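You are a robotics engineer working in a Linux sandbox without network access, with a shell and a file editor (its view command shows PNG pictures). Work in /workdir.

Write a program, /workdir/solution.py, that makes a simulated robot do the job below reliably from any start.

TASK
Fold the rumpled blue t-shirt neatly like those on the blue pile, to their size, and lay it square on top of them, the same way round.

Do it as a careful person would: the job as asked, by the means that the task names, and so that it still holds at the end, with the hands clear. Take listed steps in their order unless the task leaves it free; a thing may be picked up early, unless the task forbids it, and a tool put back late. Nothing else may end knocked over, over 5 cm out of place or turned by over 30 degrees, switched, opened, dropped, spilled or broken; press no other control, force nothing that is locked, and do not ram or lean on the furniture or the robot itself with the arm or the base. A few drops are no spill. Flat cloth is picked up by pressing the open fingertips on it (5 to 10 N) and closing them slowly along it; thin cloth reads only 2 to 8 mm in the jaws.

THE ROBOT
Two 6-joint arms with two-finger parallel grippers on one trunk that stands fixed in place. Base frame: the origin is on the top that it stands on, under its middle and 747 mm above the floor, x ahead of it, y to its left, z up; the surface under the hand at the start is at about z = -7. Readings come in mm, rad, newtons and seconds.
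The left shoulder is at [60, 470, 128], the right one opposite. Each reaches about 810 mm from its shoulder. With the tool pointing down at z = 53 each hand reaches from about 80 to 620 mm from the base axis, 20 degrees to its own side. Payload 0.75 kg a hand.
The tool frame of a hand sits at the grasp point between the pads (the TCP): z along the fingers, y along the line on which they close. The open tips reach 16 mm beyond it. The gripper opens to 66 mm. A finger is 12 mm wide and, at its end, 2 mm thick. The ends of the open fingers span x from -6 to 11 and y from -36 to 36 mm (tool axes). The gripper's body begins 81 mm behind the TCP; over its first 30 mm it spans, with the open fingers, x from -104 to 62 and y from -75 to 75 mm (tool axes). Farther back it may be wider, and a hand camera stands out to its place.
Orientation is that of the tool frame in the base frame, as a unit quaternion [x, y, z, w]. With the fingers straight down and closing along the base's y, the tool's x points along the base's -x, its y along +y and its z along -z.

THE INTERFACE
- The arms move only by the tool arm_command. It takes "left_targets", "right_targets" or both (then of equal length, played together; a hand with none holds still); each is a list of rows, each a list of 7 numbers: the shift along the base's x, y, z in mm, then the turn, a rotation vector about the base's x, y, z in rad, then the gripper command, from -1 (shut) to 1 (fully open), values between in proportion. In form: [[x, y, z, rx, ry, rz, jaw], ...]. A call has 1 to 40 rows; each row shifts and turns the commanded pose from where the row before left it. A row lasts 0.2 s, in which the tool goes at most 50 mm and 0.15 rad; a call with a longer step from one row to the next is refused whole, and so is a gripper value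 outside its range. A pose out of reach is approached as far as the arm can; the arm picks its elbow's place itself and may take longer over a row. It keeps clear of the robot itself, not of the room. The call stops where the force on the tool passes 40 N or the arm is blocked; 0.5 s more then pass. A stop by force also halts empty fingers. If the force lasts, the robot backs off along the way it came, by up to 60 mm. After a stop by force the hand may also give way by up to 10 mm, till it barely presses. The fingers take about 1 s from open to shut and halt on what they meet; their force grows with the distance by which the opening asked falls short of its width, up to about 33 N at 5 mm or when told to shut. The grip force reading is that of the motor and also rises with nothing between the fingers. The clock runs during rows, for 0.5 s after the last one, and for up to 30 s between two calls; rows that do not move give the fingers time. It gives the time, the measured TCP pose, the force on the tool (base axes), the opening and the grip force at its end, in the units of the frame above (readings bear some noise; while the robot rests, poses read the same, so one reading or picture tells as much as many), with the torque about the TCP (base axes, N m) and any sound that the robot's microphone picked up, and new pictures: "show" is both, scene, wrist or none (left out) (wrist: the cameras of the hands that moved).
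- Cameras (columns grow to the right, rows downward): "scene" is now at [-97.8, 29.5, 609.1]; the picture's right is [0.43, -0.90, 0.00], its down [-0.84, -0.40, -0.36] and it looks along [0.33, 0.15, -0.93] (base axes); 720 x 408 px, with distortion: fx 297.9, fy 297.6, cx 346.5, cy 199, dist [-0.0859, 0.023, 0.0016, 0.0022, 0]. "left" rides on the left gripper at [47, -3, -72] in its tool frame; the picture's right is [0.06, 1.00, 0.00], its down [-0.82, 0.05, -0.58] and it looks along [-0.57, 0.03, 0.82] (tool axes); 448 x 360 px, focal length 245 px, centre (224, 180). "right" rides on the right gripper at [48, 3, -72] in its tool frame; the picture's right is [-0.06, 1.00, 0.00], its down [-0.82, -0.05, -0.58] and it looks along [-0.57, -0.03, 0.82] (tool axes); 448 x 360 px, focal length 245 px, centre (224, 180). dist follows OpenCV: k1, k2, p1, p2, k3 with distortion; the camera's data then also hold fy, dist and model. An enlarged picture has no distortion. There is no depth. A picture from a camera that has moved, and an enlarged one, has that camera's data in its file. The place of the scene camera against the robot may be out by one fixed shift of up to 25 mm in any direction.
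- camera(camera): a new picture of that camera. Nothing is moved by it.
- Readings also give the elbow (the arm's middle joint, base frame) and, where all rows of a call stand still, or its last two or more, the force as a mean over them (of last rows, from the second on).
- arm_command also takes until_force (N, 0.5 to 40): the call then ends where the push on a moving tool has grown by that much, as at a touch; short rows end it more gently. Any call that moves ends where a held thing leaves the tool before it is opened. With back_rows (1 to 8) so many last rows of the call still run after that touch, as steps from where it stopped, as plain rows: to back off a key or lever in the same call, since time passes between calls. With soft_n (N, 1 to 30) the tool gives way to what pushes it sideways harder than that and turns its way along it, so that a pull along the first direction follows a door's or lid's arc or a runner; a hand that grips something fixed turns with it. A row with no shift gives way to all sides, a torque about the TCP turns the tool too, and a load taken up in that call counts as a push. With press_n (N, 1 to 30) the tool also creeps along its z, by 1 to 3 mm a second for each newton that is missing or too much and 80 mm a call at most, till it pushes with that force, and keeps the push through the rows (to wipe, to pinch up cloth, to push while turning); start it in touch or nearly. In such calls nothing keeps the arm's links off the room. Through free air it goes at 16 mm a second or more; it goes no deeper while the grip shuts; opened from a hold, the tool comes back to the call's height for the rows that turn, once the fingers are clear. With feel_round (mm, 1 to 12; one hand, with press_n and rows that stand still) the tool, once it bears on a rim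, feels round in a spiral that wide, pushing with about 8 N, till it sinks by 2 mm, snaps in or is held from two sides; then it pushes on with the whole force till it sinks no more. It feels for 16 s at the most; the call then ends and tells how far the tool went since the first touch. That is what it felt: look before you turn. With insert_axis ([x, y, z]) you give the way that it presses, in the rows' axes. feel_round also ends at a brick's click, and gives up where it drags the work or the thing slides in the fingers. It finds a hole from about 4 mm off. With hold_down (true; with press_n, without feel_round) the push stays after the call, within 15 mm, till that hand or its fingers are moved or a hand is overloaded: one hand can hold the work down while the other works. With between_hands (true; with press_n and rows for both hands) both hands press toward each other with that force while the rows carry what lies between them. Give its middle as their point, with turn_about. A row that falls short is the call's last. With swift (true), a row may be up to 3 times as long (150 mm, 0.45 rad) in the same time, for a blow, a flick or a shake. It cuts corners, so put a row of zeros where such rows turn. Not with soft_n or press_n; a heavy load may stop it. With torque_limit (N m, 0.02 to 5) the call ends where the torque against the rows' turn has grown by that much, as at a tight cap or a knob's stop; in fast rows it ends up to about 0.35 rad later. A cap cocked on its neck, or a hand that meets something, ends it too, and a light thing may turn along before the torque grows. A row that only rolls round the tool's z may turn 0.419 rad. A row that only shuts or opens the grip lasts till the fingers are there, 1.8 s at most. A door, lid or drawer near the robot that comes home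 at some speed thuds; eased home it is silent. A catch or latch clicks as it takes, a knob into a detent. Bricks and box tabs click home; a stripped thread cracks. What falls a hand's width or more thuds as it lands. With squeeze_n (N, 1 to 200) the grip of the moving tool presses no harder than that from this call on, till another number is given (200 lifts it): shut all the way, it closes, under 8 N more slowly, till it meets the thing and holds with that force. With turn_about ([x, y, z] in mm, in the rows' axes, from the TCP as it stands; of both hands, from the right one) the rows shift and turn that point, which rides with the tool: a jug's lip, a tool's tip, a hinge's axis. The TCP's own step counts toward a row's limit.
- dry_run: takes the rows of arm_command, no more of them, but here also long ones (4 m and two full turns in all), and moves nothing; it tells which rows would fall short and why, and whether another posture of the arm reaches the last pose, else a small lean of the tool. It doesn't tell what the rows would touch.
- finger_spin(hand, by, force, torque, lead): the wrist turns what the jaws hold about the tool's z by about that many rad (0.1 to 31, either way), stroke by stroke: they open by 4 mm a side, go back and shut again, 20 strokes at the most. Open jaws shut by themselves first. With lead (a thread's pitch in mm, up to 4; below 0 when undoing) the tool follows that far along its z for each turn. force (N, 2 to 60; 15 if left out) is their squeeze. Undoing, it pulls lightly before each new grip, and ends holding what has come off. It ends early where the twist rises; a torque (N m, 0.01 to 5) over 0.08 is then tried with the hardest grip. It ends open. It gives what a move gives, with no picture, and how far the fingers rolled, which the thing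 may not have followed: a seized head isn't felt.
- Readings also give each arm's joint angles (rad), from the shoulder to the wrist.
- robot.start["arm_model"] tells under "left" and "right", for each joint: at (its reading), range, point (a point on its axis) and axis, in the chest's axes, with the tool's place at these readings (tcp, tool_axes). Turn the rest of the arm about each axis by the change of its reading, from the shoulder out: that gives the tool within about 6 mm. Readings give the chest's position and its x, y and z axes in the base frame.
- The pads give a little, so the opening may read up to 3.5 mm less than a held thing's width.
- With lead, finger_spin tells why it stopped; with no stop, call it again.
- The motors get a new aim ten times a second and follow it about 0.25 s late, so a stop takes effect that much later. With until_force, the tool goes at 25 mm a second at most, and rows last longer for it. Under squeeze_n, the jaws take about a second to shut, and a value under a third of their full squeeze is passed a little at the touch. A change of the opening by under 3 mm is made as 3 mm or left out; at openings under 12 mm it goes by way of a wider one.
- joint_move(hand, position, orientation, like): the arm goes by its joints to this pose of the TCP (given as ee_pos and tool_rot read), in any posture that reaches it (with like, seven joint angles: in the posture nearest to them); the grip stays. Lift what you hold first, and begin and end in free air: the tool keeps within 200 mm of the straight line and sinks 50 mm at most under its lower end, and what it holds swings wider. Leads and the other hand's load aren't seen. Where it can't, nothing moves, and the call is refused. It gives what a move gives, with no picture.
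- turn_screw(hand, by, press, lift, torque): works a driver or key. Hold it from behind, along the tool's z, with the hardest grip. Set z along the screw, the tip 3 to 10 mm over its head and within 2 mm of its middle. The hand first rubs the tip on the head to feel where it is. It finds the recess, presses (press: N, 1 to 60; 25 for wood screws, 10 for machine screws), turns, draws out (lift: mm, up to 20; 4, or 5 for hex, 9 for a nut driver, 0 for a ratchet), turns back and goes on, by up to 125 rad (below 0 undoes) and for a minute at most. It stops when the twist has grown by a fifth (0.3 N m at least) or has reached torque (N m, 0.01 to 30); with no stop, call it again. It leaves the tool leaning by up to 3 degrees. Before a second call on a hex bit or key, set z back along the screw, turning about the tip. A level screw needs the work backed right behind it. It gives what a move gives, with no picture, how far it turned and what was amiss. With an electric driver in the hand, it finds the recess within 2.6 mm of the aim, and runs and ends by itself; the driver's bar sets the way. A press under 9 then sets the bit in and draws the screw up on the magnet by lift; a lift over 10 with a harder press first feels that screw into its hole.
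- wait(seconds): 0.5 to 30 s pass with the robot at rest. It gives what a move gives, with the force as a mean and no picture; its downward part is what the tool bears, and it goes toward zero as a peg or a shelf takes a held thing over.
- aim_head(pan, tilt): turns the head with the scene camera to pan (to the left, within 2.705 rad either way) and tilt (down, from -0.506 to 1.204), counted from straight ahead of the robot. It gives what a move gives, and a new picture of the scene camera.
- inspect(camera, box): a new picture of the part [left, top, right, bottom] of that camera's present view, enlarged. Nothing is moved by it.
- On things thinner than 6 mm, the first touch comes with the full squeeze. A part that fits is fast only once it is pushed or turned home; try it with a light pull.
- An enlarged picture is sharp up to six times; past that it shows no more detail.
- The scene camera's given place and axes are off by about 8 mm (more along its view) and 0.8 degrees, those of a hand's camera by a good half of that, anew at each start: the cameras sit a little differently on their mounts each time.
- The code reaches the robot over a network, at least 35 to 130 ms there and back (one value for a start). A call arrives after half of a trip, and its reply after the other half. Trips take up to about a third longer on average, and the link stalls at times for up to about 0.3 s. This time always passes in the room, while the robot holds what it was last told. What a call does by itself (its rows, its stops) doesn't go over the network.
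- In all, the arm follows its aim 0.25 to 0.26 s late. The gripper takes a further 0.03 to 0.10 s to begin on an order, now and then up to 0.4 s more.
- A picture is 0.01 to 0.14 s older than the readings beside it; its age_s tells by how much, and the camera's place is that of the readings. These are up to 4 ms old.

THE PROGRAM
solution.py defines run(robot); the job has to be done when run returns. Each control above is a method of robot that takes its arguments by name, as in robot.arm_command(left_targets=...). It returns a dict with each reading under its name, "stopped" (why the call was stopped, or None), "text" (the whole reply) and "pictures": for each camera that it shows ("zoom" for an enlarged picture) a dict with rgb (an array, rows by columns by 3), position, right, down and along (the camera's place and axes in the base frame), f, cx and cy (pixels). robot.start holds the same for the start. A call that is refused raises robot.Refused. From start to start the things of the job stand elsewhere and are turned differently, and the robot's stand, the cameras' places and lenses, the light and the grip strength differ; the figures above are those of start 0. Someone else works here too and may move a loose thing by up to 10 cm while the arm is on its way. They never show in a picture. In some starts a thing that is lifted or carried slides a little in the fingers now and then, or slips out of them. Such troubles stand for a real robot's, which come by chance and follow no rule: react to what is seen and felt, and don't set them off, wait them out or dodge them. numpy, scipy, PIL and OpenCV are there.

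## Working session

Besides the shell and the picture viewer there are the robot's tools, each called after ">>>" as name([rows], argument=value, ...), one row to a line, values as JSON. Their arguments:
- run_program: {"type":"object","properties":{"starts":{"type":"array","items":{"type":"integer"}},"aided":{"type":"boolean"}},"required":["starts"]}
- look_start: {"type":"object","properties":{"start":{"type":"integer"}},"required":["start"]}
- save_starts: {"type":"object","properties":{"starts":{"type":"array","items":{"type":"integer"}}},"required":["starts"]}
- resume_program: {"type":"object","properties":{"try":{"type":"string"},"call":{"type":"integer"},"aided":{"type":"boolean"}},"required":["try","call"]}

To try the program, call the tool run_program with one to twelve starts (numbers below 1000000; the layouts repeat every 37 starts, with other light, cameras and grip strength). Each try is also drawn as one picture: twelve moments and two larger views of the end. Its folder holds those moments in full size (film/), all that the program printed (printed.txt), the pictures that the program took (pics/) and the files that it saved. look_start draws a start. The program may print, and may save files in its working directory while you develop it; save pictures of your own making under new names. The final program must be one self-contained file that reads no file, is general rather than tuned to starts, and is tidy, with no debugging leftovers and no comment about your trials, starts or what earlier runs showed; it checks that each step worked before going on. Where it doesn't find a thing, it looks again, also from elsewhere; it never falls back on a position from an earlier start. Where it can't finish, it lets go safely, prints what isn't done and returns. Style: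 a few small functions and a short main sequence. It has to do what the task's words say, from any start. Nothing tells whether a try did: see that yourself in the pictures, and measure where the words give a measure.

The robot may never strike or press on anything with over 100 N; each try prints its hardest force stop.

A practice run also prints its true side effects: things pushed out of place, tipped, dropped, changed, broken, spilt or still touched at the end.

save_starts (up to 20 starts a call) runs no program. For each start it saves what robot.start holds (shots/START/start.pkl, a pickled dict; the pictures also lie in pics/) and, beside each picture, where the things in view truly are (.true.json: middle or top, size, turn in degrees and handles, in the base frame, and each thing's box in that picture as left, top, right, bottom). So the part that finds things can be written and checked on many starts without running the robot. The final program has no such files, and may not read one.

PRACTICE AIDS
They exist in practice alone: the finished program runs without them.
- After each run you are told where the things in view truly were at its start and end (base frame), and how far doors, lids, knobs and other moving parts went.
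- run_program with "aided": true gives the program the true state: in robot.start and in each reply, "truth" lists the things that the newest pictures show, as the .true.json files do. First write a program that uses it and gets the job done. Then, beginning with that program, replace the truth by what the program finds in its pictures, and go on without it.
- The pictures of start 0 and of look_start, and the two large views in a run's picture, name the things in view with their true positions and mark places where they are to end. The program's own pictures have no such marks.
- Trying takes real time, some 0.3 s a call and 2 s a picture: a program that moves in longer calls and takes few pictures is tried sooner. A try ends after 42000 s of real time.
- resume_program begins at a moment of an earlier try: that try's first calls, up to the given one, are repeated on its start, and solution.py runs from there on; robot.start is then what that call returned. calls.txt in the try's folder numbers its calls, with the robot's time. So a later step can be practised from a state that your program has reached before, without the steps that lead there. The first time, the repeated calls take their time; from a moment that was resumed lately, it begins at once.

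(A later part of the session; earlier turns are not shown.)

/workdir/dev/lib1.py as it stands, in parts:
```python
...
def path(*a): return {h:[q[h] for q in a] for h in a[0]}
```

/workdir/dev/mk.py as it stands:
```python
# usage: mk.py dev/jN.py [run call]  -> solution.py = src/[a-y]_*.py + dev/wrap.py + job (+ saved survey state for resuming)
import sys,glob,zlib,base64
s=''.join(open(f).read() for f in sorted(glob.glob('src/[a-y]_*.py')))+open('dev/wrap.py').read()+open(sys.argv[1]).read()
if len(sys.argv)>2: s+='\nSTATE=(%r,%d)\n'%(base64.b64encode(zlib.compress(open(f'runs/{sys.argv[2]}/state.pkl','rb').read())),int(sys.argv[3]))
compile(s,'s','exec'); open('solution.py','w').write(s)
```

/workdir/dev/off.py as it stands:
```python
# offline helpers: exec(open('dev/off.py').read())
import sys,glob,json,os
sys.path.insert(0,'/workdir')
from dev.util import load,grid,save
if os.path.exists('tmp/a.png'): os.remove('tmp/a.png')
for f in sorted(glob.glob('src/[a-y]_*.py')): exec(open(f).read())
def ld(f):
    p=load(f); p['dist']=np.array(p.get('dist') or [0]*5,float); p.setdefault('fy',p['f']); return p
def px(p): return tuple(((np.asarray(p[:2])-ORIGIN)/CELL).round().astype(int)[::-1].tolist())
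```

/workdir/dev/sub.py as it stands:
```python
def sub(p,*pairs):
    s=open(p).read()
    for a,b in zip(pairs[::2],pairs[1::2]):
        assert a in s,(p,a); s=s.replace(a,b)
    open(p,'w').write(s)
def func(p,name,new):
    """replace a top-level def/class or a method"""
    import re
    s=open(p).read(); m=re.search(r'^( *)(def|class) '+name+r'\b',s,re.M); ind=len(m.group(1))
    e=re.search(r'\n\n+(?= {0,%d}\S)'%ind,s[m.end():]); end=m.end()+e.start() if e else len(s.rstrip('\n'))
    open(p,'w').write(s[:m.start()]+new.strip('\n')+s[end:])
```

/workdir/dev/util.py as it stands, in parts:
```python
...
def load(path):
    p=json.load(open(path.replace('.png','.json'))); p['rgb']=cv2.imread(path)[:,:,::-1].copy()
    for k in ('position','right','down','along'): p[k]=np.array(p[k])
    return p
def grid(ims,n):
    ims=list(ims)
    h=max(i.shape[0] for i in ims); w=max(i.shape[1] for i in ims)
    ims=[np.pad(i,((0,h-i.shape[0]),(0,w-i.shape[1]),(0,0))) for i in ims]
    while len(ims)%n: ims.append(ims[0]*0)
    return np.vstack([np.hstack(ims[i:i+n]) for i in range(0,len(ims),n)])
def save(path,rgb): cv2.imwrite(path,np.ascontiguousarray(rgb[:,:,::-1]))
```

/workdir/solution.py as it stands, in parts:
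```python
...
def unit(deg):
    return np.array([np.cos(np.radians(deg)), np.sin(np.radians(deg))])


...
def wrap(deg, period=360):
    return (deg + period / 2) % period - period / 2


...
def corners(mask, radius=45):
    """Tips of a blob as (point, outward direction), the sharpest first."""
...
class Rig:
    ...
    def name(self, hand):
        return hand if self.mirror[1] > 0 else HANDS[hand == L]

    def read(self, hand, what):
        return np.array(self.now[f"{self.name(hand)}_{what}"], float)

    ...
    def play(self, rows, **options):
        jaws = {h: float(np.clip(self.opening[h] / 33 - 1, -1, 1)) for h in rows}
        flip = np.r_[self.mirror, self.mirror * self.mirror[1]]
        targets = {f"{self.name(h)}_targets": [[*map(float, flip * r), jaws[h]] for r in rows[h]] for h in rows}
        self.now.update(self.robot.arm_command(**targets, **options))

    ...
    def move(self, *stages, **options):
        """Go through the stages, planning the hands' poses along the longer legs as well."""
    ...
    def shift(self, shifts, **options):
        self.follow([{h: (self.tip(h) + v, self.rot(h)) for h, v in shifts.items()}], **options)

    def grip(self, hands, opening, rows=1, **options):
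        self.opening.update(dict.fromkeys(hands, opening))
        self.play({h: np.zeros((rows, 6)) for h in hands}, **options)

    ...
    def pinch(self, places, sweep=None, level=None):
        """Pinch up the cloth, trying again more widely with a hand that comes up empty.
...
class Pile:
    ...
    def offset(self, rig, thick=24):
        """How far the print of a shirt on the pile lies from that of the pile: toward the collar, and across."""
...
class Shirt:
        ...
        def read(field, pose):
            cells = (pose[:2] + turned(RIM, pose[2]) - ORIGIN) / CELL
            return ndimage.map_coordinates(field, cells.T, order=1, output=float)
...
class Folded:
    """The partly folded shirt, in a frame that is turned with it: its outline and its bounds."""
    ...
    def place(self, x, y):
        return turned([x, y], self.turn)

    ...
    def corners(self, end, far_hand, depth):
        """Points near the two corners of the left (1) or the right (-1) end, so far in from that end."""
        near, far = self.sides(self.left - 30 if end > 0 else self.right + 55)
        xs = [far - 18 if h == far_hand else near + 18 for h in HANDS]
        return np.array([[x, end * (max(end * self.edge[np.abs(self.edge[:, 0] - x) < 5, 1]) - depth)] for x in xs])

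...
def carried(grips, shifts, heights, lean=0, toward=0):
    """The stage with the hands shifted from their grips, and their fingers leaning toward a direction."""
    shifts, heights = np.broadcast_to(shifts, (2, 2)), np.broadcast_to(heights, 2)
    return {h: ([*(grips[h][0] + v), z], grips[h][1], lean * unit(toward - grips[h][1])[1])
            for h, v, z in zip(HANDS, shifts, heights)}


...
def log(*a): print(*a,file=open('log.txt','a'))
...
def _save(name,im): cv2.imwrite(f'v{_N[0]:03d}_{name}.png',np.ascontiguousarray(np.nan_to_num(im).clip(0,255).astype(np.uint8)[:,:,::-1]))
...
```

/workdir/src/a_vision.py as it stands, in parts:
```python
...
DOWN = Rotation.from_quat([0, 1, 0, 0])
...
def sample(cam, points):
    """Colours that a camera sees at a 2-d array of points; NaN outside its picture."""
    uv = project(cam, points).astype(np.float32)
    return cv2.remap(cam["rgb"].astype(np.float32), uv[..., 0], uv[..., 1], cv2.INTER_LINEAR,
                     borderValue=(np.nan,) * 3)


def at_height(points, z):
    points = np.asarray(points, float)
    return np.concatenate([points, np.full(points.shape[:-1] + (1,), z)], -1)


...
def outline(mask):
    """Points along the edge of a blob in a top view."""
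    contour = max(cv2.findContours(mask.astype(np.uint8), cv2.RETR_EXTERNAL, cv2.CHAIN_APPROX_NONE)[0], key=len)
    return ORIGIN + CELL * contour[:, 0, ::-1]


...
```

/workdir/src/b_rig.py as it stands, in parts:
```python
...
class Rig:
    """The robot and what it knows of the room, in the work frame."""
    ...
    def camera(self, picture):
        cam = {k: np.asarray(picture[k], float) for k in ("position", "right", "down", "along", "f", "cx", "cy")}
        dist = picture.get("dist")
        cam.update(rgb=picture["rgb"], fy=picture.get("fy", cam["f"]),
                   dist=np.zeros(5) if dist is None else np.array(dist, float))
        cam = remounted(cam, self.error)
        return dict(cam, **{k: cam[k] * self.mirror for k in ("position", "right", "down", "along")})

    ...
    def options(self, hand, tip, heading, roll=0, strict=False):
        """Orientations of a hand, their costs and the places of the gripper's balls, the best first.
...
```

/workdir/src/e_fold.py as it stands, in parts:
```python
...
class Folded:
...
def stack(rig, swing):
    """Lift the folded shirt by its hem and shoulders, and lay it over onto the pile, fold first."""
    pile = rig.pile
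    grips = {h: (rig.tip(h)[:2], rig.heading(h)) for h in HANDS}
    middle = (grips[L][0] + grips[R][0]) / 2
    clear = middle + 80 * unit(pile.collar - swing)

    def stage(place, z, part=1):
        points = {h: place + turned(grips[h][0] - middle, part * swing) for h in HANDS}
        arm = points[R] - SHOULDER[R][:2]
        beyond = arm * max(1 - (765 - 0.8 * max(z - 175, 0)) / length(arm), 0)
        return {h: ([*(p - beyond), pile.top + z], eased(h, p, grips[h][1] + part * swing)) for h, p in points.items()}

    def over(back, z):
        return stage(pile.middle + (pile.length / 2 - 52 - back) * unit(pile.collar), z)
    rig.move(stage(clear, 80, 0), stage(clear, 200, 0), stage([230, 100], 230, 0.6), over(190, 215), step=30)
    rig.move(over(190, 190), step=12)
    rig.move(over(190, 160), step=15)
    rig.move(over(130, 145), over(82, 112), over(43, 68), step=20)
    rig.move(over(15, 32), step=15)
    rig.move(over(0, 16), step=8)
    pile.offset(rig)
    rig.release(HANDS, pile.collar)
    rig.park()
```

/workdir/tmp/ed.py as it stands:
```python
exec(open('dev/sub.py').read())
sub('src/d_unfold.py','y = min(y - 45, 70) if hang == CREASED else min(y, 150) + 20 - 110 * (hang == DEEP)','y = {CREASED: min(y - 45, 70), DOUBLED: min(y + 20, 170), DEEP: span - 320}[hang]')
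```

View /workdir/tmp/a.png

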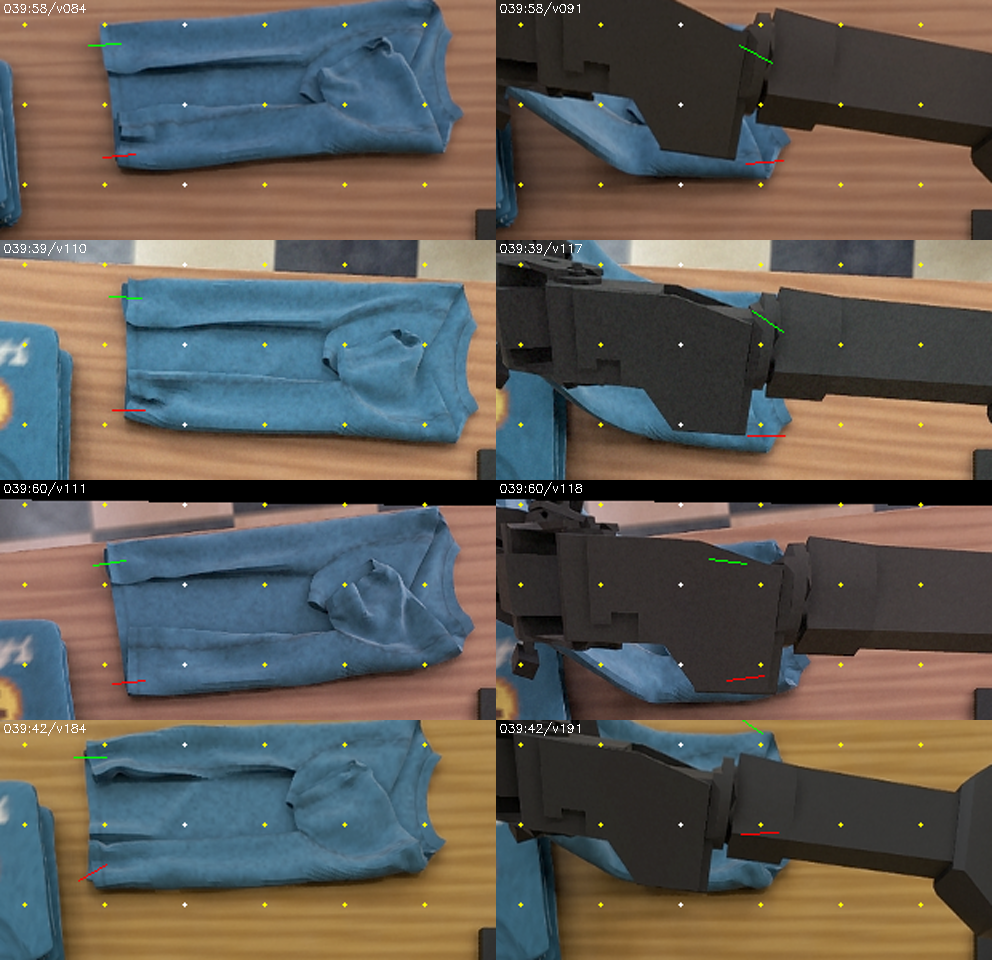

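```bash
cd /workdir && sed -n '78,86p' runs/039_start58/calls.txt | cut -c1-120; cat dev/util.py | head -40; cat > dev/j8.py <<'EOF'
STEPS=8
def wr(rig,tag):
    rig.play({h:np.zeros((1,6)) for h in HANDS},show='wrist')
    for h in HANDS: _save(f'w{h[0]}',rig.now['pictures'][rig.name(h)]['rgb'])
    _pk.dump({h:rig.now['pictures'][rig.name(h)] for h in HANDS},open(f'w{_N[0]:03d}.pkl','wb'))
def job(rig):
    pile = rig.pile
    strip = Folded(rig, 10)
    swing = wrap(pile.collar - strip.turn - 90)
    far, near = HANDS if swing > 0 else HANDS[::-1]
    hem, shoulders = strip.corners(1, far, 3), strip.corners(-1, far, 5)
    upper = np.mean(hem - shoulders, axis=0)[1] / 2
    draw = max(min(pile.side - 30, 110) - strip.place(strip.near, strip.left - upper)[1], 0)
    log('draw',draw,upper,shoulders)
    rig.pitch[near] = 35
    grips = strip.grips(rig, hem)
    rig.pinch(grips)
    rig.move(carried(grips, strip.place(0, -50), rig.table + 120),
             carried(grips, strip.place(0, draw - 135), rig.table + 190), step=25)
    grips = strip.grips(rig, shoulders + [0, draw-15])
    tw=strip.turn+90
    rig.move(*[carried(grips, strip.place(0, back), rig.table + z,20,tw)
               for back, z in ((upper, 165), (0.4 * upper, 110), (15, 55))], step=25)
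    wr(rig,'a')
    st=lambda z,b=0:{h: ([*(point+b*unit(tw)), rig.table + z], heading, 18, True) for h, (point, heading) in grips.items()}
    rig.move(st(24,8), step=10)
    wr(rig,'b')
    rig.grip(HANDS, 52)
    rig.move(st(12), step=10)
    rig.grip(HANDS, 52, 6, press_n=7)
    rig.grip(HANDS, 52, 4, press_n=7)
    wr(rig,'c')
    rig.grip(HANDS,0)
    wr(rig,'d')
    rig.shift(dict.fromkeys(HANDS,[0,10,90]),step=15)
    wr(rig,'e')
EOF
python3 dev/mk.py dev/j8.py 039_start58 82 && tail -c 30 solution.py
```

```text
78 172.2 s inspect
79 173.3 s arm_command
80 175.4 s arm_command
81 176.9 s arm_command
82 180.6 s arm_command
83 180.7 s inspect
84 180.9 s inspect
85 185.6 s arm_command
86 187.0 s arm_command
import pickle, json, numpy as np, cv2
def project(p, P):
    P=np.asarray(P,float); d=P-np.asarray(p['position'])
    z=d@np.asarray(p['along']); z=np.maximum(z,1e-3)
    x=d@np.asarray(p['right'])/z; y=d@np.asarray(p['down'])/z
    if p.get('dist') is not None:
        k1,k2,p1,p2,k3=p['dist']; r2=np.minimum(x*x+y*y,4)
        k=1+k1*r2+k2*r2**2+k3*r2**3
        x,y=x*k+2*p1*x*y+p2*(r2+2*x*x), y*k+p1*(r2+2*y*y)+2*p2*x*y
    return np.stack([p['cx']+p['f']*x, p['cy']+p.get('fy',p['f'])*y],-1)
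def top(p,z=0,x0=-300,x1=700,y0=-900,y1=900,res=3):
    xs=np.arange(x1,x0,-res); ys=np.arange(y1,y0,-res)
    X,Y=np.meshgrid(xs,ys,indexing='ij')
    uv=project(p,np.stack([X,Y,np.full_like(X,z,dtype=float)],-1)).astype(np.float32)
    return cv2.remap(p['rgb'],uv[...,0],uv[...,1],cv2.INTER_LINEAR)
def load(path):
    p=json.load(open(path.replace('.png','.json'))); p['rgb']=cv2.imread(path)[:,:,::-1].copy()
    for k in ('position','right','down','along'): p[k]=np.array(p[k])
    return p
def grid(ims,n):
    ims=list(ims)
    h=max(i.shape[0] for i in ims); w=max(i.shape[1] for i in ims)
    ims=[np.pad(i,((0,h-i.shape[0]),(0,w-i.shape[1]),(0,0))) for i in ims]
    while len(ims)%n: ims.append(ims[0]*0)
    return np.vstack([np.hstack(ims[i:i+n]) for i in range(0,len(ims),n)])
def save(path,rgb): cv2.imwrite(path,np.ascontiguousarray(rgb[:,:,::-1]))
2zWlZWOn5q0tl9t/As99NFs=',82)
```

>>> resume_program(try="039_start58", call=82, aided=true)

```text
start 58: the program ran to its end; ended at 220 s after 21 calls; force stops 0; side effects: shop shirt is still touched; picture: runs/040_start58/film.png
truly, at the start (base frame, mm): rumpled blue t-shirt middle [279.0, -72.0, 22.0], its own corners (two of the hem, then the upper outer ends) [[260.0, -68.0, -2.0], [304.0, -118.0, -2.0], [333.0, -150.0, 2.0], [200.0, -12.0, -3.0]], the middle of its top edge [301.0, -184.0, -2.0], 24% lying open; folded blue t-shirt middle [237.0, 298.0, 49.0], turned 93.0 degrees; folded blue t-shirt middle [224.0, 298.0, 27.0], turned 94.0 degrees; folded blue t-shirt middle [233.0, 295.0, 7.0], turned 91.0 degrees
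truly, at the end (base frame, mm): rumpled blue t-shirt middle [297.0, -15.0, 22.0], its own corners (two of the hem, then the upper outer ends) [[274.0, -105.0, 77.0], [373.0, -86.0, 88.0], [241.0, -29.0, 10.0], [332.0, -44.0, 22.0]], the middle of its top edge [291.0, -106.0, 62.0], 24% lying open; folded blue t-shirt middle [237.0, 298.0, 49.0], turned 93.0 degrees; folded blue t-shirt middle [233.0, 295.0, 7.0], turned 91.0 degrees; folded blue t-shirt middle [224.0, 298.0, 27.0], turned 94.0 degrees
```

```bash
cd /workdir && cut -c1-230 runs/040_start58/log.txt | grep -v '^wr' | tail -13; cat > dev/w.py <<'EOF'
# wrist pictures of a run: w.py run scale [from to]
import sys,glob,os
sys.path.insert(0,'/workdir')
from dev.util import *
s=float(sys.argv[2]); sl=slice(*map(int,sys.argv[3:5])) if len(sys.argv)>3 else slice(None)
rows=[[cv2.resize((255*(cv2.imread(f)[:,:,::-1]/255)**.75).astype(np.uint8),None,fx=s,fy=s,interpolation=cv2.INTER_AREA) for f in sorted(glob.glob(f'runs/{sys.argv[1]}/v*_w{h}.png'))[sl]] for h in 'lr']
save('tmp/a.png',grid(rows[0]+rows[1],len(rows[0])))
EOF
python3 dev/w.py 040_start58 0.7
```

```text
pinch.press.move #86 t188.0 r1107  |l [377,98,2] h4 t0 F[2,-2,4] g40.3 |r [235,82,3] h5 t36 F[0,3,4] g40.0  T[[260,76,16],[342,99,5],[274,-236,8],[358,-247,18],[328,-325,-2]]
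pinch.press.grip #87 t189.7 r1133  |l [378,96,0] h4 t1 F[2,-2,12] g40.0 |r [239,84,1] h5 t37 F[-3,-7,11] g40.0  T[[264,78,16],[344,98,5],[274,-236,8],[358,-247,18],[328,-325,-2]]
pinch.grip #88 t191.1 r1152  |l [378,94,0] h4 t1 F[0,-2,12] g2.9 |r [246,83,2] h5 t37 F[0,-1,11] g3.2  T[[269,90,14],[352,105,10],[271,-223,8],[354,-233,17],[324,-314,-2]]
pinch.shift #89 t191.9 r1161  |l [371,103,5] h4 t2 F[-1,2,-5] g2.9 |r [243,77,5] h5 t36 F[-1,-1,-4] g3.2  T[[265,86,16],[343,113,9],[272,-222,8],[355,-231,18],[326,-312,-2]]
move #90 t195.2 r1190  |l [379,186,197] h4 t1 F[9,-8,4] g2.9 |r [233,178,203] h3 t52 F[-1,-16,-3] g3.2  T[[264,165,198],[351,191,209],[243,-19,8],[326,-30,18],[296,-111,-2]]
move #91 t199.1 r1228  |l [378,-76,60] h-31 t24 F[-6,7,0] g2.9 |r [242,-89,53] h5 t38 F[2,9,-3] g3.2  T[[276,-95,45],[356,-54,52],[245,-14,7],[329,-33,15],[291,-108,-2]]
move #93 t201.7 r1254  |l [384,-88,23] h-31 t42 F[0,-4,3] g2.9 |r [248,-98,34] h4 t36 F[-1,1,3] g3.2  T[[281,-104,25],[361,-68,24],[245,-15,7],[334,-39,13],[291,-109,-2]]
grip #95 t205.3 r1294  |l [384,-87,22] h-30 t42 F[1,-3,0] g51.8 |r [248,-98,33] h5 t36 F[0,2,4] g52.2  T[[276,-114,1],[353,-71,30],[245,-14,7],[334,-38,13],[291,-109,-2]]
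move #96 t206.5 r1306  |l [383,-94,11] h-31 t43 F[-7,21,5] g51.8 |r [249,-109,11] h5 t32 F[-1,2,4] g52.2  T[[275,-114,1],[357,-82,32],[245,-14,7],[334,-38,13],[291,-109,-2]]
grip #97 t208.4 r1325  |l [384,-98,10] h-31 t43 F[-10,22,8] g51.5 |r [250,-108,7] h5 t32 F[-3,-2,10] g51.8  T[[275,-114,0],[360,-91,35],[245,-14,7],[334,-38,13],[291,-109,-2]]
grip #98 t209.8 r1338  |l [384,-99,10] h-31 t43 F[-10,22,8] g51.5 |r [250,-108,7] h5 t32 F[-6,-4,13] g52.2  T[[275,-114,0],[360,-93,35],[245,-14,7],[334,-38,13],[291,-109,-2]]
grip #100 t216.4 r1398  |l [389,-97,5] h-31 t43 F[-3,9,4] g4.0 |r [251,-109,5] h5 t32 F[-2,-2,6] g4.0  T[[273,-114,2],[375,-95,31],[245,-17,6],[334,-40,13],[290,-109,-2]]
shift #102 t219.2 r1427  |l [386,-86,62] h-32 t41 F[-1,4,-6] g4.0 |r [251,-102,79] h4 t30 F[1,0,-7] g4.0  T[[274,-105,76],[373,-86,88],[241,-29,10],[332,-44,22],[291,-106,62]]
```

View /workdir/tmp/a.png

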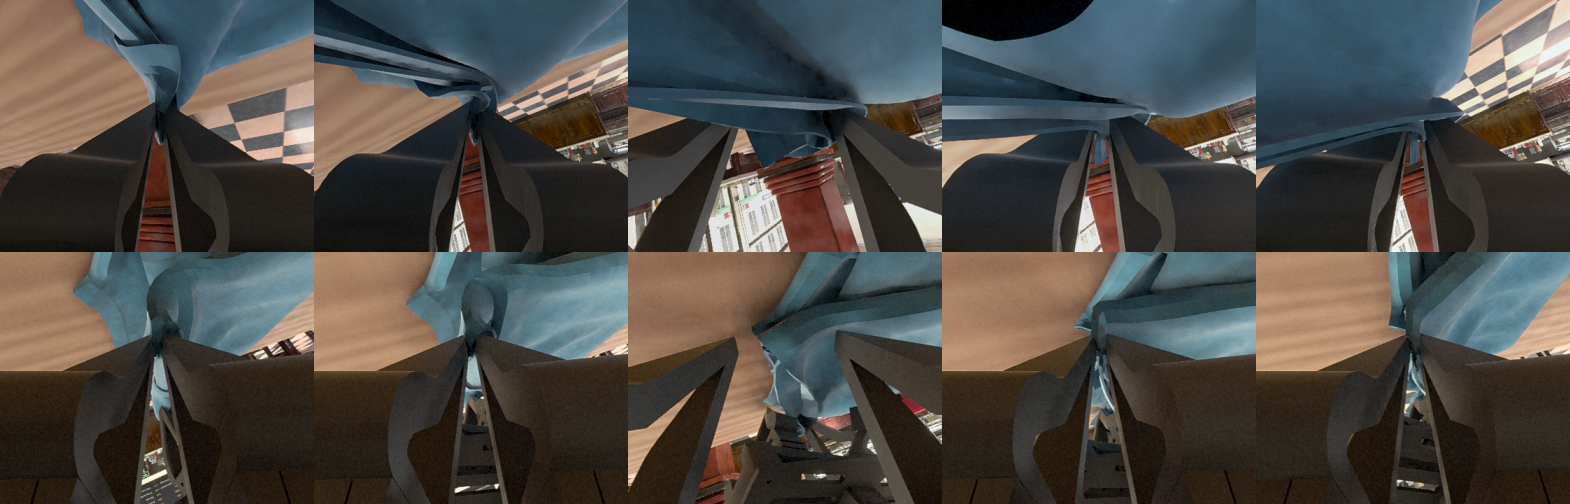

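```bash
cd /workdir && head -3 runs/040_start58/log.txt | cut -c1-200; cat > /tmp/e.py <<'EOF'
exec(open('dev/sub.py').read())
sub('dev/j8.py','''    rig.shift(dict.fromkeys(HANDS,[0,10,90]),step=15)
    wr(rig,'e')
''','''    rig.shift(dict.fromkeys(HANDS,[0,10,60]),step=15)
    stack(rig,swing)
    pile.offset(rig)
''','shoulders + [0, draw-15]','shoulders + [-8, draw-15]+np.outer([h==near for h in HANDS],[-8,0])',"    wr(rig,'b')\n","")
sub('src/e_fold.py','''    rig.move(over(190, 160), step=15)
''','''    rig.move(over(190, 160), step=15)
    pile.offset(rig)
''','''    rig.move(over(15, 32), step=15)
''','''    pile.offset(rig)
    rig.move(over(15, 32), step=15)
''')
EOF
python3 /tmp/e.py; python3 dev/mk.py dev/j8.py 039_start58 82 && grep -c "pile.offset(rig)" solution.py; cat dev/end.py
```

```text
FOLDED turn 4.5 near,far,right,left [ 224.  401. -362.   65.] size 177 427
draw 230.8598180903706 204.31184002058916 [[ 385.36129583 -342.03718852]
 [ 238.79314236 -343.17284131]]
4
# usage: end.py px run...  -> per run: before fold 2, strip, packet, pile (with the pile's rectangle), rectified with mounting error
exec(open('dev/off.py').read())
import pickle
ims=[]; n=int(sys.argv[1]); cols=sys.argv[2]
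for d in sorted(sum([glob.glob('runs/'+a) for a in sys.argv[3:]],[])):
    if '== stack' not in open(d+'/log.txt').read(): continue
    st=pickle.load(open(d+'/state.pkl','rb')); P=st['pile']
    fs=sorted(glob.glob(d+'/pics/*_zoom.png'))
    for c in cols.split(','):
        cam=remounted(ld(fs[int(c)]),st['error']); cam.update({k:cam[k]*st['mirror'] for k in("position","right","down","along")})
        x,y,z,h=(*P['middle'],P['top']+18,165) if int(c)>-3 else (275,-80,12,165) if int(c)>-5 else (240,-140,4,240)
        t=np.linspace(h,-h,n); g=np.stack(np.meshgrid(x+t,y+t,indexing='ij'),-1)
        im=np.nan_to_num(sample(cam,at_height(g,z))); im=np.ascontiguousarray((255*(im/255)**.8).astype(np.uint8))
        if int(c)>-3:
            b=cv2.boxPoints((tuple(P['middle']),(229,189),P['collar']))
            cv2.polylines(im,[np.int32((h-(b-[x,y]))[:,::-1]*n/2/h)],True,(255,0,0),1)
        cv2.putText(im,d[5:].replace('_start',':'),(3,12),0,0.4,(255,255,255),1); ims.append(im)
k=len(cols.split(','))
save('tmp/a.png',grid(ims,max(k,min(len(ims),1500//n)//k*k)))
```

>>> resume_program(try="039_start58", call=82, aided=true)

```text
start 58: the program ran to its end; ended at 245 s after 33 calls; force stops 0; side effects: none; picture: runs/041_start58/film.png
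truly, at the start (base frame, mm): rumpled blue t-shirt middle [279.0, -72.0, 22.0], its own corners (two of the hem, then the upper outer ends) [[260.0, -68.0, -2.0], [304.0, -118.0, -2.0], [333.0, -150.0, 2.0], [200.0, -12.0, -3.0]], the middle of its top edge [301.0, -184.0, -2.0], 24% lying open; folded blue t-shirt middle [237.0, 298.0, 49.0], turned 93.0 degrees; folded blue t-shirt middle [224.0, 298.0, 27.0], turned 94.0 degrees; folded blue t-shirt middle [233.0, 295.0, 7.0], turned 91.0 degrees
truly, at the end (base frame, mm): rumpled blue t-shirt middle [275.0, 313.0, 65.0], its own corners (two of the hem, then the upper outer ends) [[161.0, 243.0, 75.0], [111.0, 322.0, 71.0], [305.0, 329.0, 110.0], [461.0, 331.0, 1.0]], the middle of its top edge [240.0, 388.0, 64.0], 37% lying open; folded blue t-shirt middle [237.0, 298.0, 49.0], turned 93.0 degrees; folded blue t-shirt middle [224.0, 298.0, 27.0], turned 94.0 degrees; folded blue t-shirt middle [233.0, 295.0, 7.0], turned 91.0 degrees
```

```bash
cd /workdir && cut -c1-230 runs/041_start58/log.txt | grep -v '^wr' | sed -n '9,19p'; python3 dev/w.py 041_start58 0.8
```

```text
move #90 t195.4 r84  |l [377,187,196] h4 t1 F[10,-9,3] g2.9 |r [232,178,201] h4 t52 F[-2,-15,-2] g3.2  T[[261,162,196],[351,192,209],[244,-21,8],[328,-32,18],[297,-112,-2]]
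move #91 t199.3 r123  |l [371,-77,62] h-31 t27 F[-2,3,2] g2.9 |r [227,-92,52] h5 t38 F[1,9,-2] g3.2  T[[260,-104,44],[349,-59,60],[245,-18,7],[334,-42,8],[294,-111,-2]]
move #93 t201.8 r150  |l [374,-90,23] h-31 t42 F[-2,5,3] g2.9 |r [232,-98,34] h4 t36 F[0,1,4] g3.2  T[[264,-109,22],[352,-70,22],[246,-19,7],[335,-42,5],[294,-111,-2]]
grip #94 t204.2 r174  |l [374,-90,23] h-31 t42 F[1,-4,0] g51.8 |r [234,-98,35] h4 t36 F[-1,3,0] g52.2  T[[257,-119,5],[347,-77,30],[246,-18,7],[336,-41,8],[294,-111,-2]]
move #95 t205.4 r186  |l [377,-95,12] h-30 t43 F[-6,19,4] g51.8 |r [231,-109,8] h5 t32 F[0,1,4] g52.2  T[[257,-119,6],[350,-82,31],[246,-20,7],[337,-42,7],[296,-112,-2]]
grip #96 t207.3 r204  |l [380,-99,12] h-30 t43 F[-8,16,8] g51.5 |r [231,-109,7] h5 t32 F[-2,1,5] g52.2  T[[257,-120,5],[352,-86,32],[249,-23,7],[339,-46,8],[298,-113,-2]]
grip #97 t208.7 r217  |l [381,-100,12] h-30 t43 F[-8,16,10] g51.5 |r [231,-108,7] h5 t32 F[-5,-6,12] g52.6  T[[257,-120,5],[353,-87,32],[250,-23,8],[340,-47,8],[299,-114,-2]]
grip #99 t215.2 r290  |l [385,-99,7] h-31 t43 F[-2,2,8] g6.1 |r [232,-110,4] h5 t32 F[0,-3,2] g4.0  T[[255,-122,2],[361,-94,35],[250,-28,7],[340,-49,8],[307,-113,-2]]
shift #101 t217.8 r319  |l [381,-87,35] h-31 t42 F[6,-19,-2] g4.7 |r [231,-105,49] h5 t30 F[1,-1,-8] g4.0  T[[254,-118,42],[358,-83,64],[249,-29,7],[339,-47,13],[308,-111,6]]
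stack.move #102 t224.5 r382  |l [355,344,295] h59 t2 F[9,-5,6] g4.3 |r [358,205,274] h67 t73 F[-9,-12,-3] g3.6  T[[377,204,262],[353,344,334],[400,307,156],[359,293,222],[374,363,234]]
stack.move #103 t226.3 r397  |l [352,366,249] h58 t0 F[10,-6,6] g4.3 |r [371,216,248] h66 t72 F[-7,-13,-3] g3.6  T[[390,219,242],[349,367,288],[398,326,111],[364,309,179],[366,382,185]]
```

View /workdir/tmp/a.png

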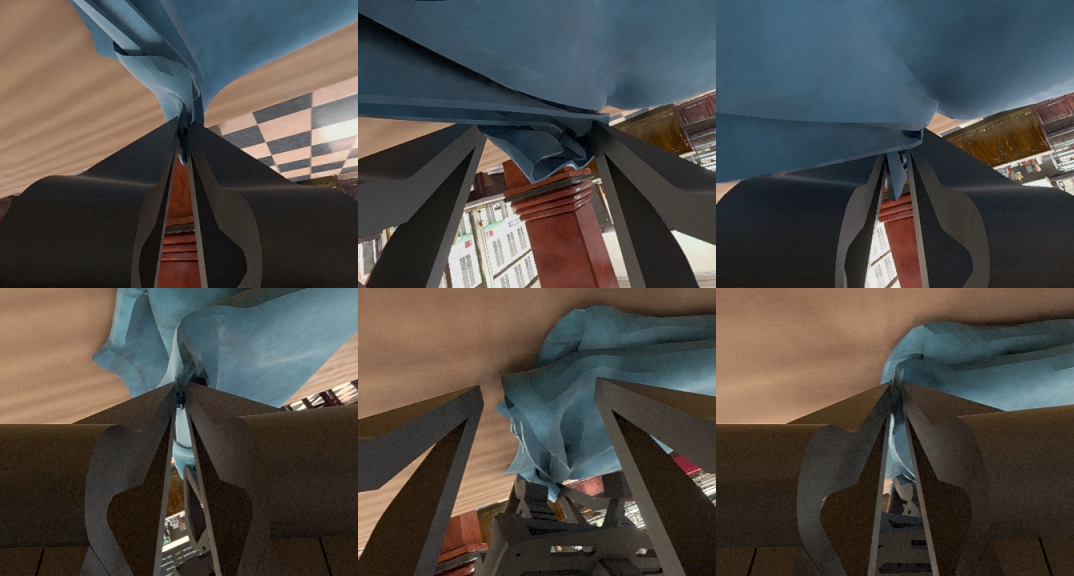

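```bash
cd /workdir; cat dev/off.py; cat > dev/wv.py <<'EOF'
# rectified wrist views with the strip's outline shifted by draw: wv.py run draw idx...
exec(open('dev/off.py').read())
import pickle
ims=[]
for a in sys.argv[2:]:
    r,ix=a.split(':'); d='runs/'+r
    st=pickle.load(open(d+'/state.pkl','rb')); rig=Rig.__new__(Rig); rig.mirror=st['mirror']; rig.error=np.zeros(6)
    m=np.load(sorted(glob.glob(d+'/m*.npz'))[0])['mask']; e=outline(m)+float(sys.argv[1])*unit(94.5)
    for i in ix.split(','):
      P=pickle.load(open(sorted(glob.glob(d+'/w*.pkl'))[int(i)],'rb'))
      for h in HANDS:
        cam=rig.camera(P[h]); x,y,hh,n=300,-100,130,340
        t=np.linspace(hh,-hh,n); g=np.stack(np.meshgrid(x+t,y+t,indexing='ij'),-1)
        im=np.nan_to_num(sample(cam,at_height(g,0))); im=np.ascontiguousarray((255*(im/255)**.8).astype(np.uint8))
        cv2.polylines(im,[np.int32((hh-(e-[x,y]))[:,::-1]*n/2/hh)],True,(255,0,0),1); ims.append(im)
        print(h,cam['position'].round(),cam['along'].round(2))
save('tmp/a.png',grid(ims,4))
EOF
python3 dev/wv.py 231 040_start58:0 041_start58:0
```

```text
# offline helpers: exec(open('dev/off.py').read())
import sys,glob,json,os
sys.path.insert(0,'/workdir')
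from dev.util import load,grid,save
if os.path.exists('tmp/a.png'): os.remove('tmp/a.png')
for f in sorted(glob.glob('src/[a-y]_*.py')): exec(open(f).read())
def ld(f):
    p=load(f); p['dist']=np.array(p.get('dist') or [0]*5,float); p.setdefault('fy',p['f']); return p
def px(p): return tuple(((np.asarray(p[:2])-ORIGIN)/CELL).round().astype(int)[::-1].tolist())
left [312. -40. 122.] [ 0.75 -0.42 -0.51]
right [ 160. -112.  101.] [ 0.91  0.17 -0.37]
left [300. -43. 117.] [ 0.8  -0.39 -0.46]
right [ 144. -113.  101.] [ 0.92  0.17 -0.37]
```

View /workdir/tmp/a.png

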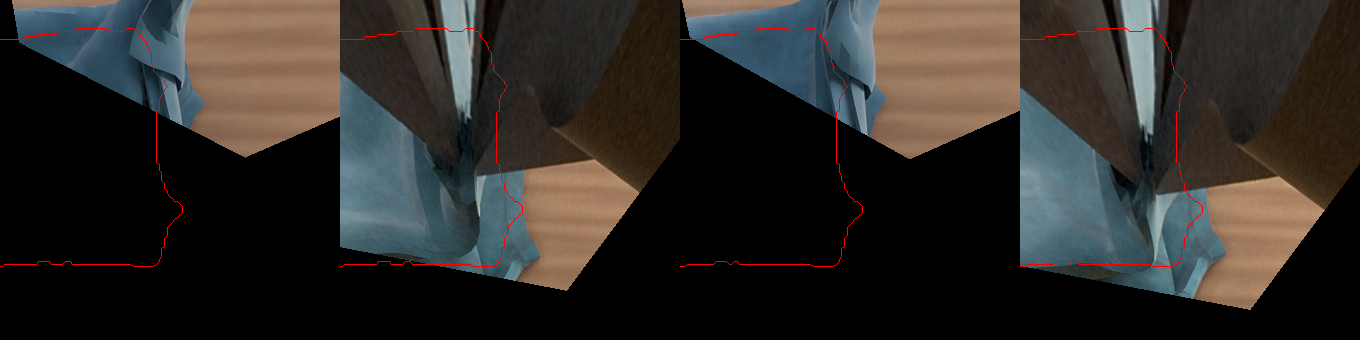

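```bash
cd /workdir && cat > /tmp/t.py <<'EOF'
exec(open('dev/off.py').read())
class F: start={}
rig=Rig(F())
for p in ([346,-184],[346,-150],[340,-110],[320,-110],[320,-70]):
    for roll in (18,28):
        t=[]
        for hd in (0,-15,-30,-45):
            q,c,_=rig.options(L,[*p,4],hd,roll,True); e=(q[0]*DOWN.inv()).as_euler('ZXY',degrees=True); t.append(f'h{hd} p{-e[2]:.0f} f{(c[0]-e[2]**2/40)/30:.0f}')
        print(p,roll,' | '.join(t))
for z in (120,190,230):
  for p in ([198,175],[170,220],[170,260]):
    t=[]
    for hd in (0,30,60):
        q,c,_=rig.options(R,[*p,z],hd); e=(q[0]*DOWN.inv()).as_euler('ZXY',degrees=True); t.append(f'h{hd} r{e[1]:.0f} p{-e[2]:.0f} c{c[0]:.0f}')
    print(p,z,' | '.join(t))
EOF
python3 /tmp/t.py
```

```text
[346, -184] 18 h0 p84 f88 | h-15 p75 f41 | h-30 p60 f15 | h-45 p51 f0
[346, -184] 28 h0 p87 f89 | h-15 p78 f45 | h-30 p63 f22 | h-45 p54 f5
[346, -150] 18 h0 p81 f57 | h-15 p63 f23 | h-30 p51 f0 | h-45 p39 f0
[346, -150] 28 h0 p81 f62 | h-15 p69 f30 | h-30 p54 f9 | h-45 p45 f-0
[340, -110] 18 h0 p66 f29 | h-15 p51 f2 | h-30 p36 f0 | h-45 p27 f-0
[340, -110] 28 h0 p72 f35 | h-15 p57 f10 | h-30 p45 f-0 | h-45 p30 f0
[320, -110] 18 h0 p66 f27 | h-15 p51 f0 | h-30 p36 f0 | h-45 p27 f-0
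[320, -110] 28 h0 p72 f35 | h-15 p57 f10 | h-30 p42 f0 | h-45 p30 f0
[320, -70] 18 h0 p54 f4 | h-15 p33 f-0 | h-30 p21 f-0 | h-45 p15 f0
[320, -70] 28 h0 p60 f15 | h-15 p42 f0 | h-30 p30 f0 | h-45 p18 f-0
[198, 175] 120 h0 r30 p9 c70 | h30 r15 p33 c44 | h60 r0 p33 c27
[170, 220] 120 h0 r45 p-0 c152 | h30 r25 p42 c91 | h60 r10 p42 c52
[170, 260] 120 h0 r55 p-0 c227 | h30 r45 p36 c184 | h60 r10 p57 c89
[198, 175] 190 h0 r40 p3 c120 | h30 r20 p42 c74 | h60 r0 p42 c44
[170, 220] 190 h0 r50 p3 c188 | h30 r35 p45 c142 | h60 r10 p51 c73
[170, 260] 190 h0 r65 p-0 c317 | h30 r55 p36 c259 | h60 r10 p66 c116
[198, 175] 230 h0 r45 p3 c152 | h30 r25 p45 c98 | h60 r0 p48 c58
[170, 220] 230 h0 r55 p6 c228 | h30 r45 p39 c190 | h60 r10 p57 c89
[170, 260] 230 h0 r70 p-0 c368 | h30 r60 p45 c339 | h60 r15 p72 c146
```

```bash
cd /workdir && grep -h -B4 -A1 -i "force" runs/038_*/log.txt | cut -c1-200 | head -14; grep -n -A24 "def pinch" runs/038_start58/solution.py | tail -20; grep -n "rig.pinch(.*," runs/038_start58/solution.py
```

```text
== stack
pinch.press.move #99 t210.2 r1593  |l [336,-183,40] h-43 t48 F[-5,15,2] g49.6 |r [198,-225,43] h5 t31 F[0,2,5] g50.0  T[[188,-229,14],[304,-201,7],[200,-133,4],[267,-111,9],[259,-214,-5]]
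pinch.press.move #100 t211.5 r1602  |l [337,-196,6] h-44 t46 F[-5,17,4] g49.6 |r [198,-222,2] h6 t31 F[0,2,4] g50.0  T[[187,-231,1],[304,-202,-2],[200,-133,4],[267,-111,9],[259,-214,-5]]
pinch.press.grip #101 t213.1 r1633  |l [342,-206,5] h-44 t46 F[-6,17,7] g49.6 |r [200,-220,-2] h6 t31 F[-9,-3,18] g50.4  T[[188,-229,1],[309,-211,-2],[204,-135,4],[272,-116,9],[263,-216,-5]]
stack.pinch #102 t214.0 r1648 stopped in row 2 (right hand): the force on the tool passed its limit at 54 N (t |l [341,-207,7] h-44 t46 F[-2,9,1] g18.4 |r [201,-222,-2] h6 t31 F[2,3,0] g43.6  T[[191,-
SHORT 102 4 []
385-        empty = places
386-        for opening in (40 if sweep is None else 50, 56, 66):
387-            height = self.press(empty, opening, 8, self.table, sweep)
388-            if sweep is None:
389-                self.table = (self.table + np.clip(height - 1, -15, 8)) / 2
390-            else:
391-                self.opening.update(dict.fromkeys(empty, 0))
392-                self.play({h: np.tile([*(opening / 8 * unit(sweep + wrap(heading + 90 - sweep, 180))), 0, 0, 0, 0], (4, 1))
393-                           for h, (_, heading) in empty.items()})
394-            self.grip(empty, 0)
395-            empty = {h: place for h, place in places.items() if self.read(h, "finger_gap") <= thick}
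396-            if not empty:
397-                return self.shift(dict.fromkeys(places, [0, 0, 35]))
398-            self.grip(empty, opening)
399-        raise Setback("the fingers did not catch the cloth")
400-
401-    def release(self, hands, brush=None):
402-        """Let go and back off along the fingers, after brushing the pinched cloth over in a direction."""
403-        self.grip(hands, 26)
404-        if brush is not None:
770:    rig.pinch(grips, shirt.turn + 90, 4)
```

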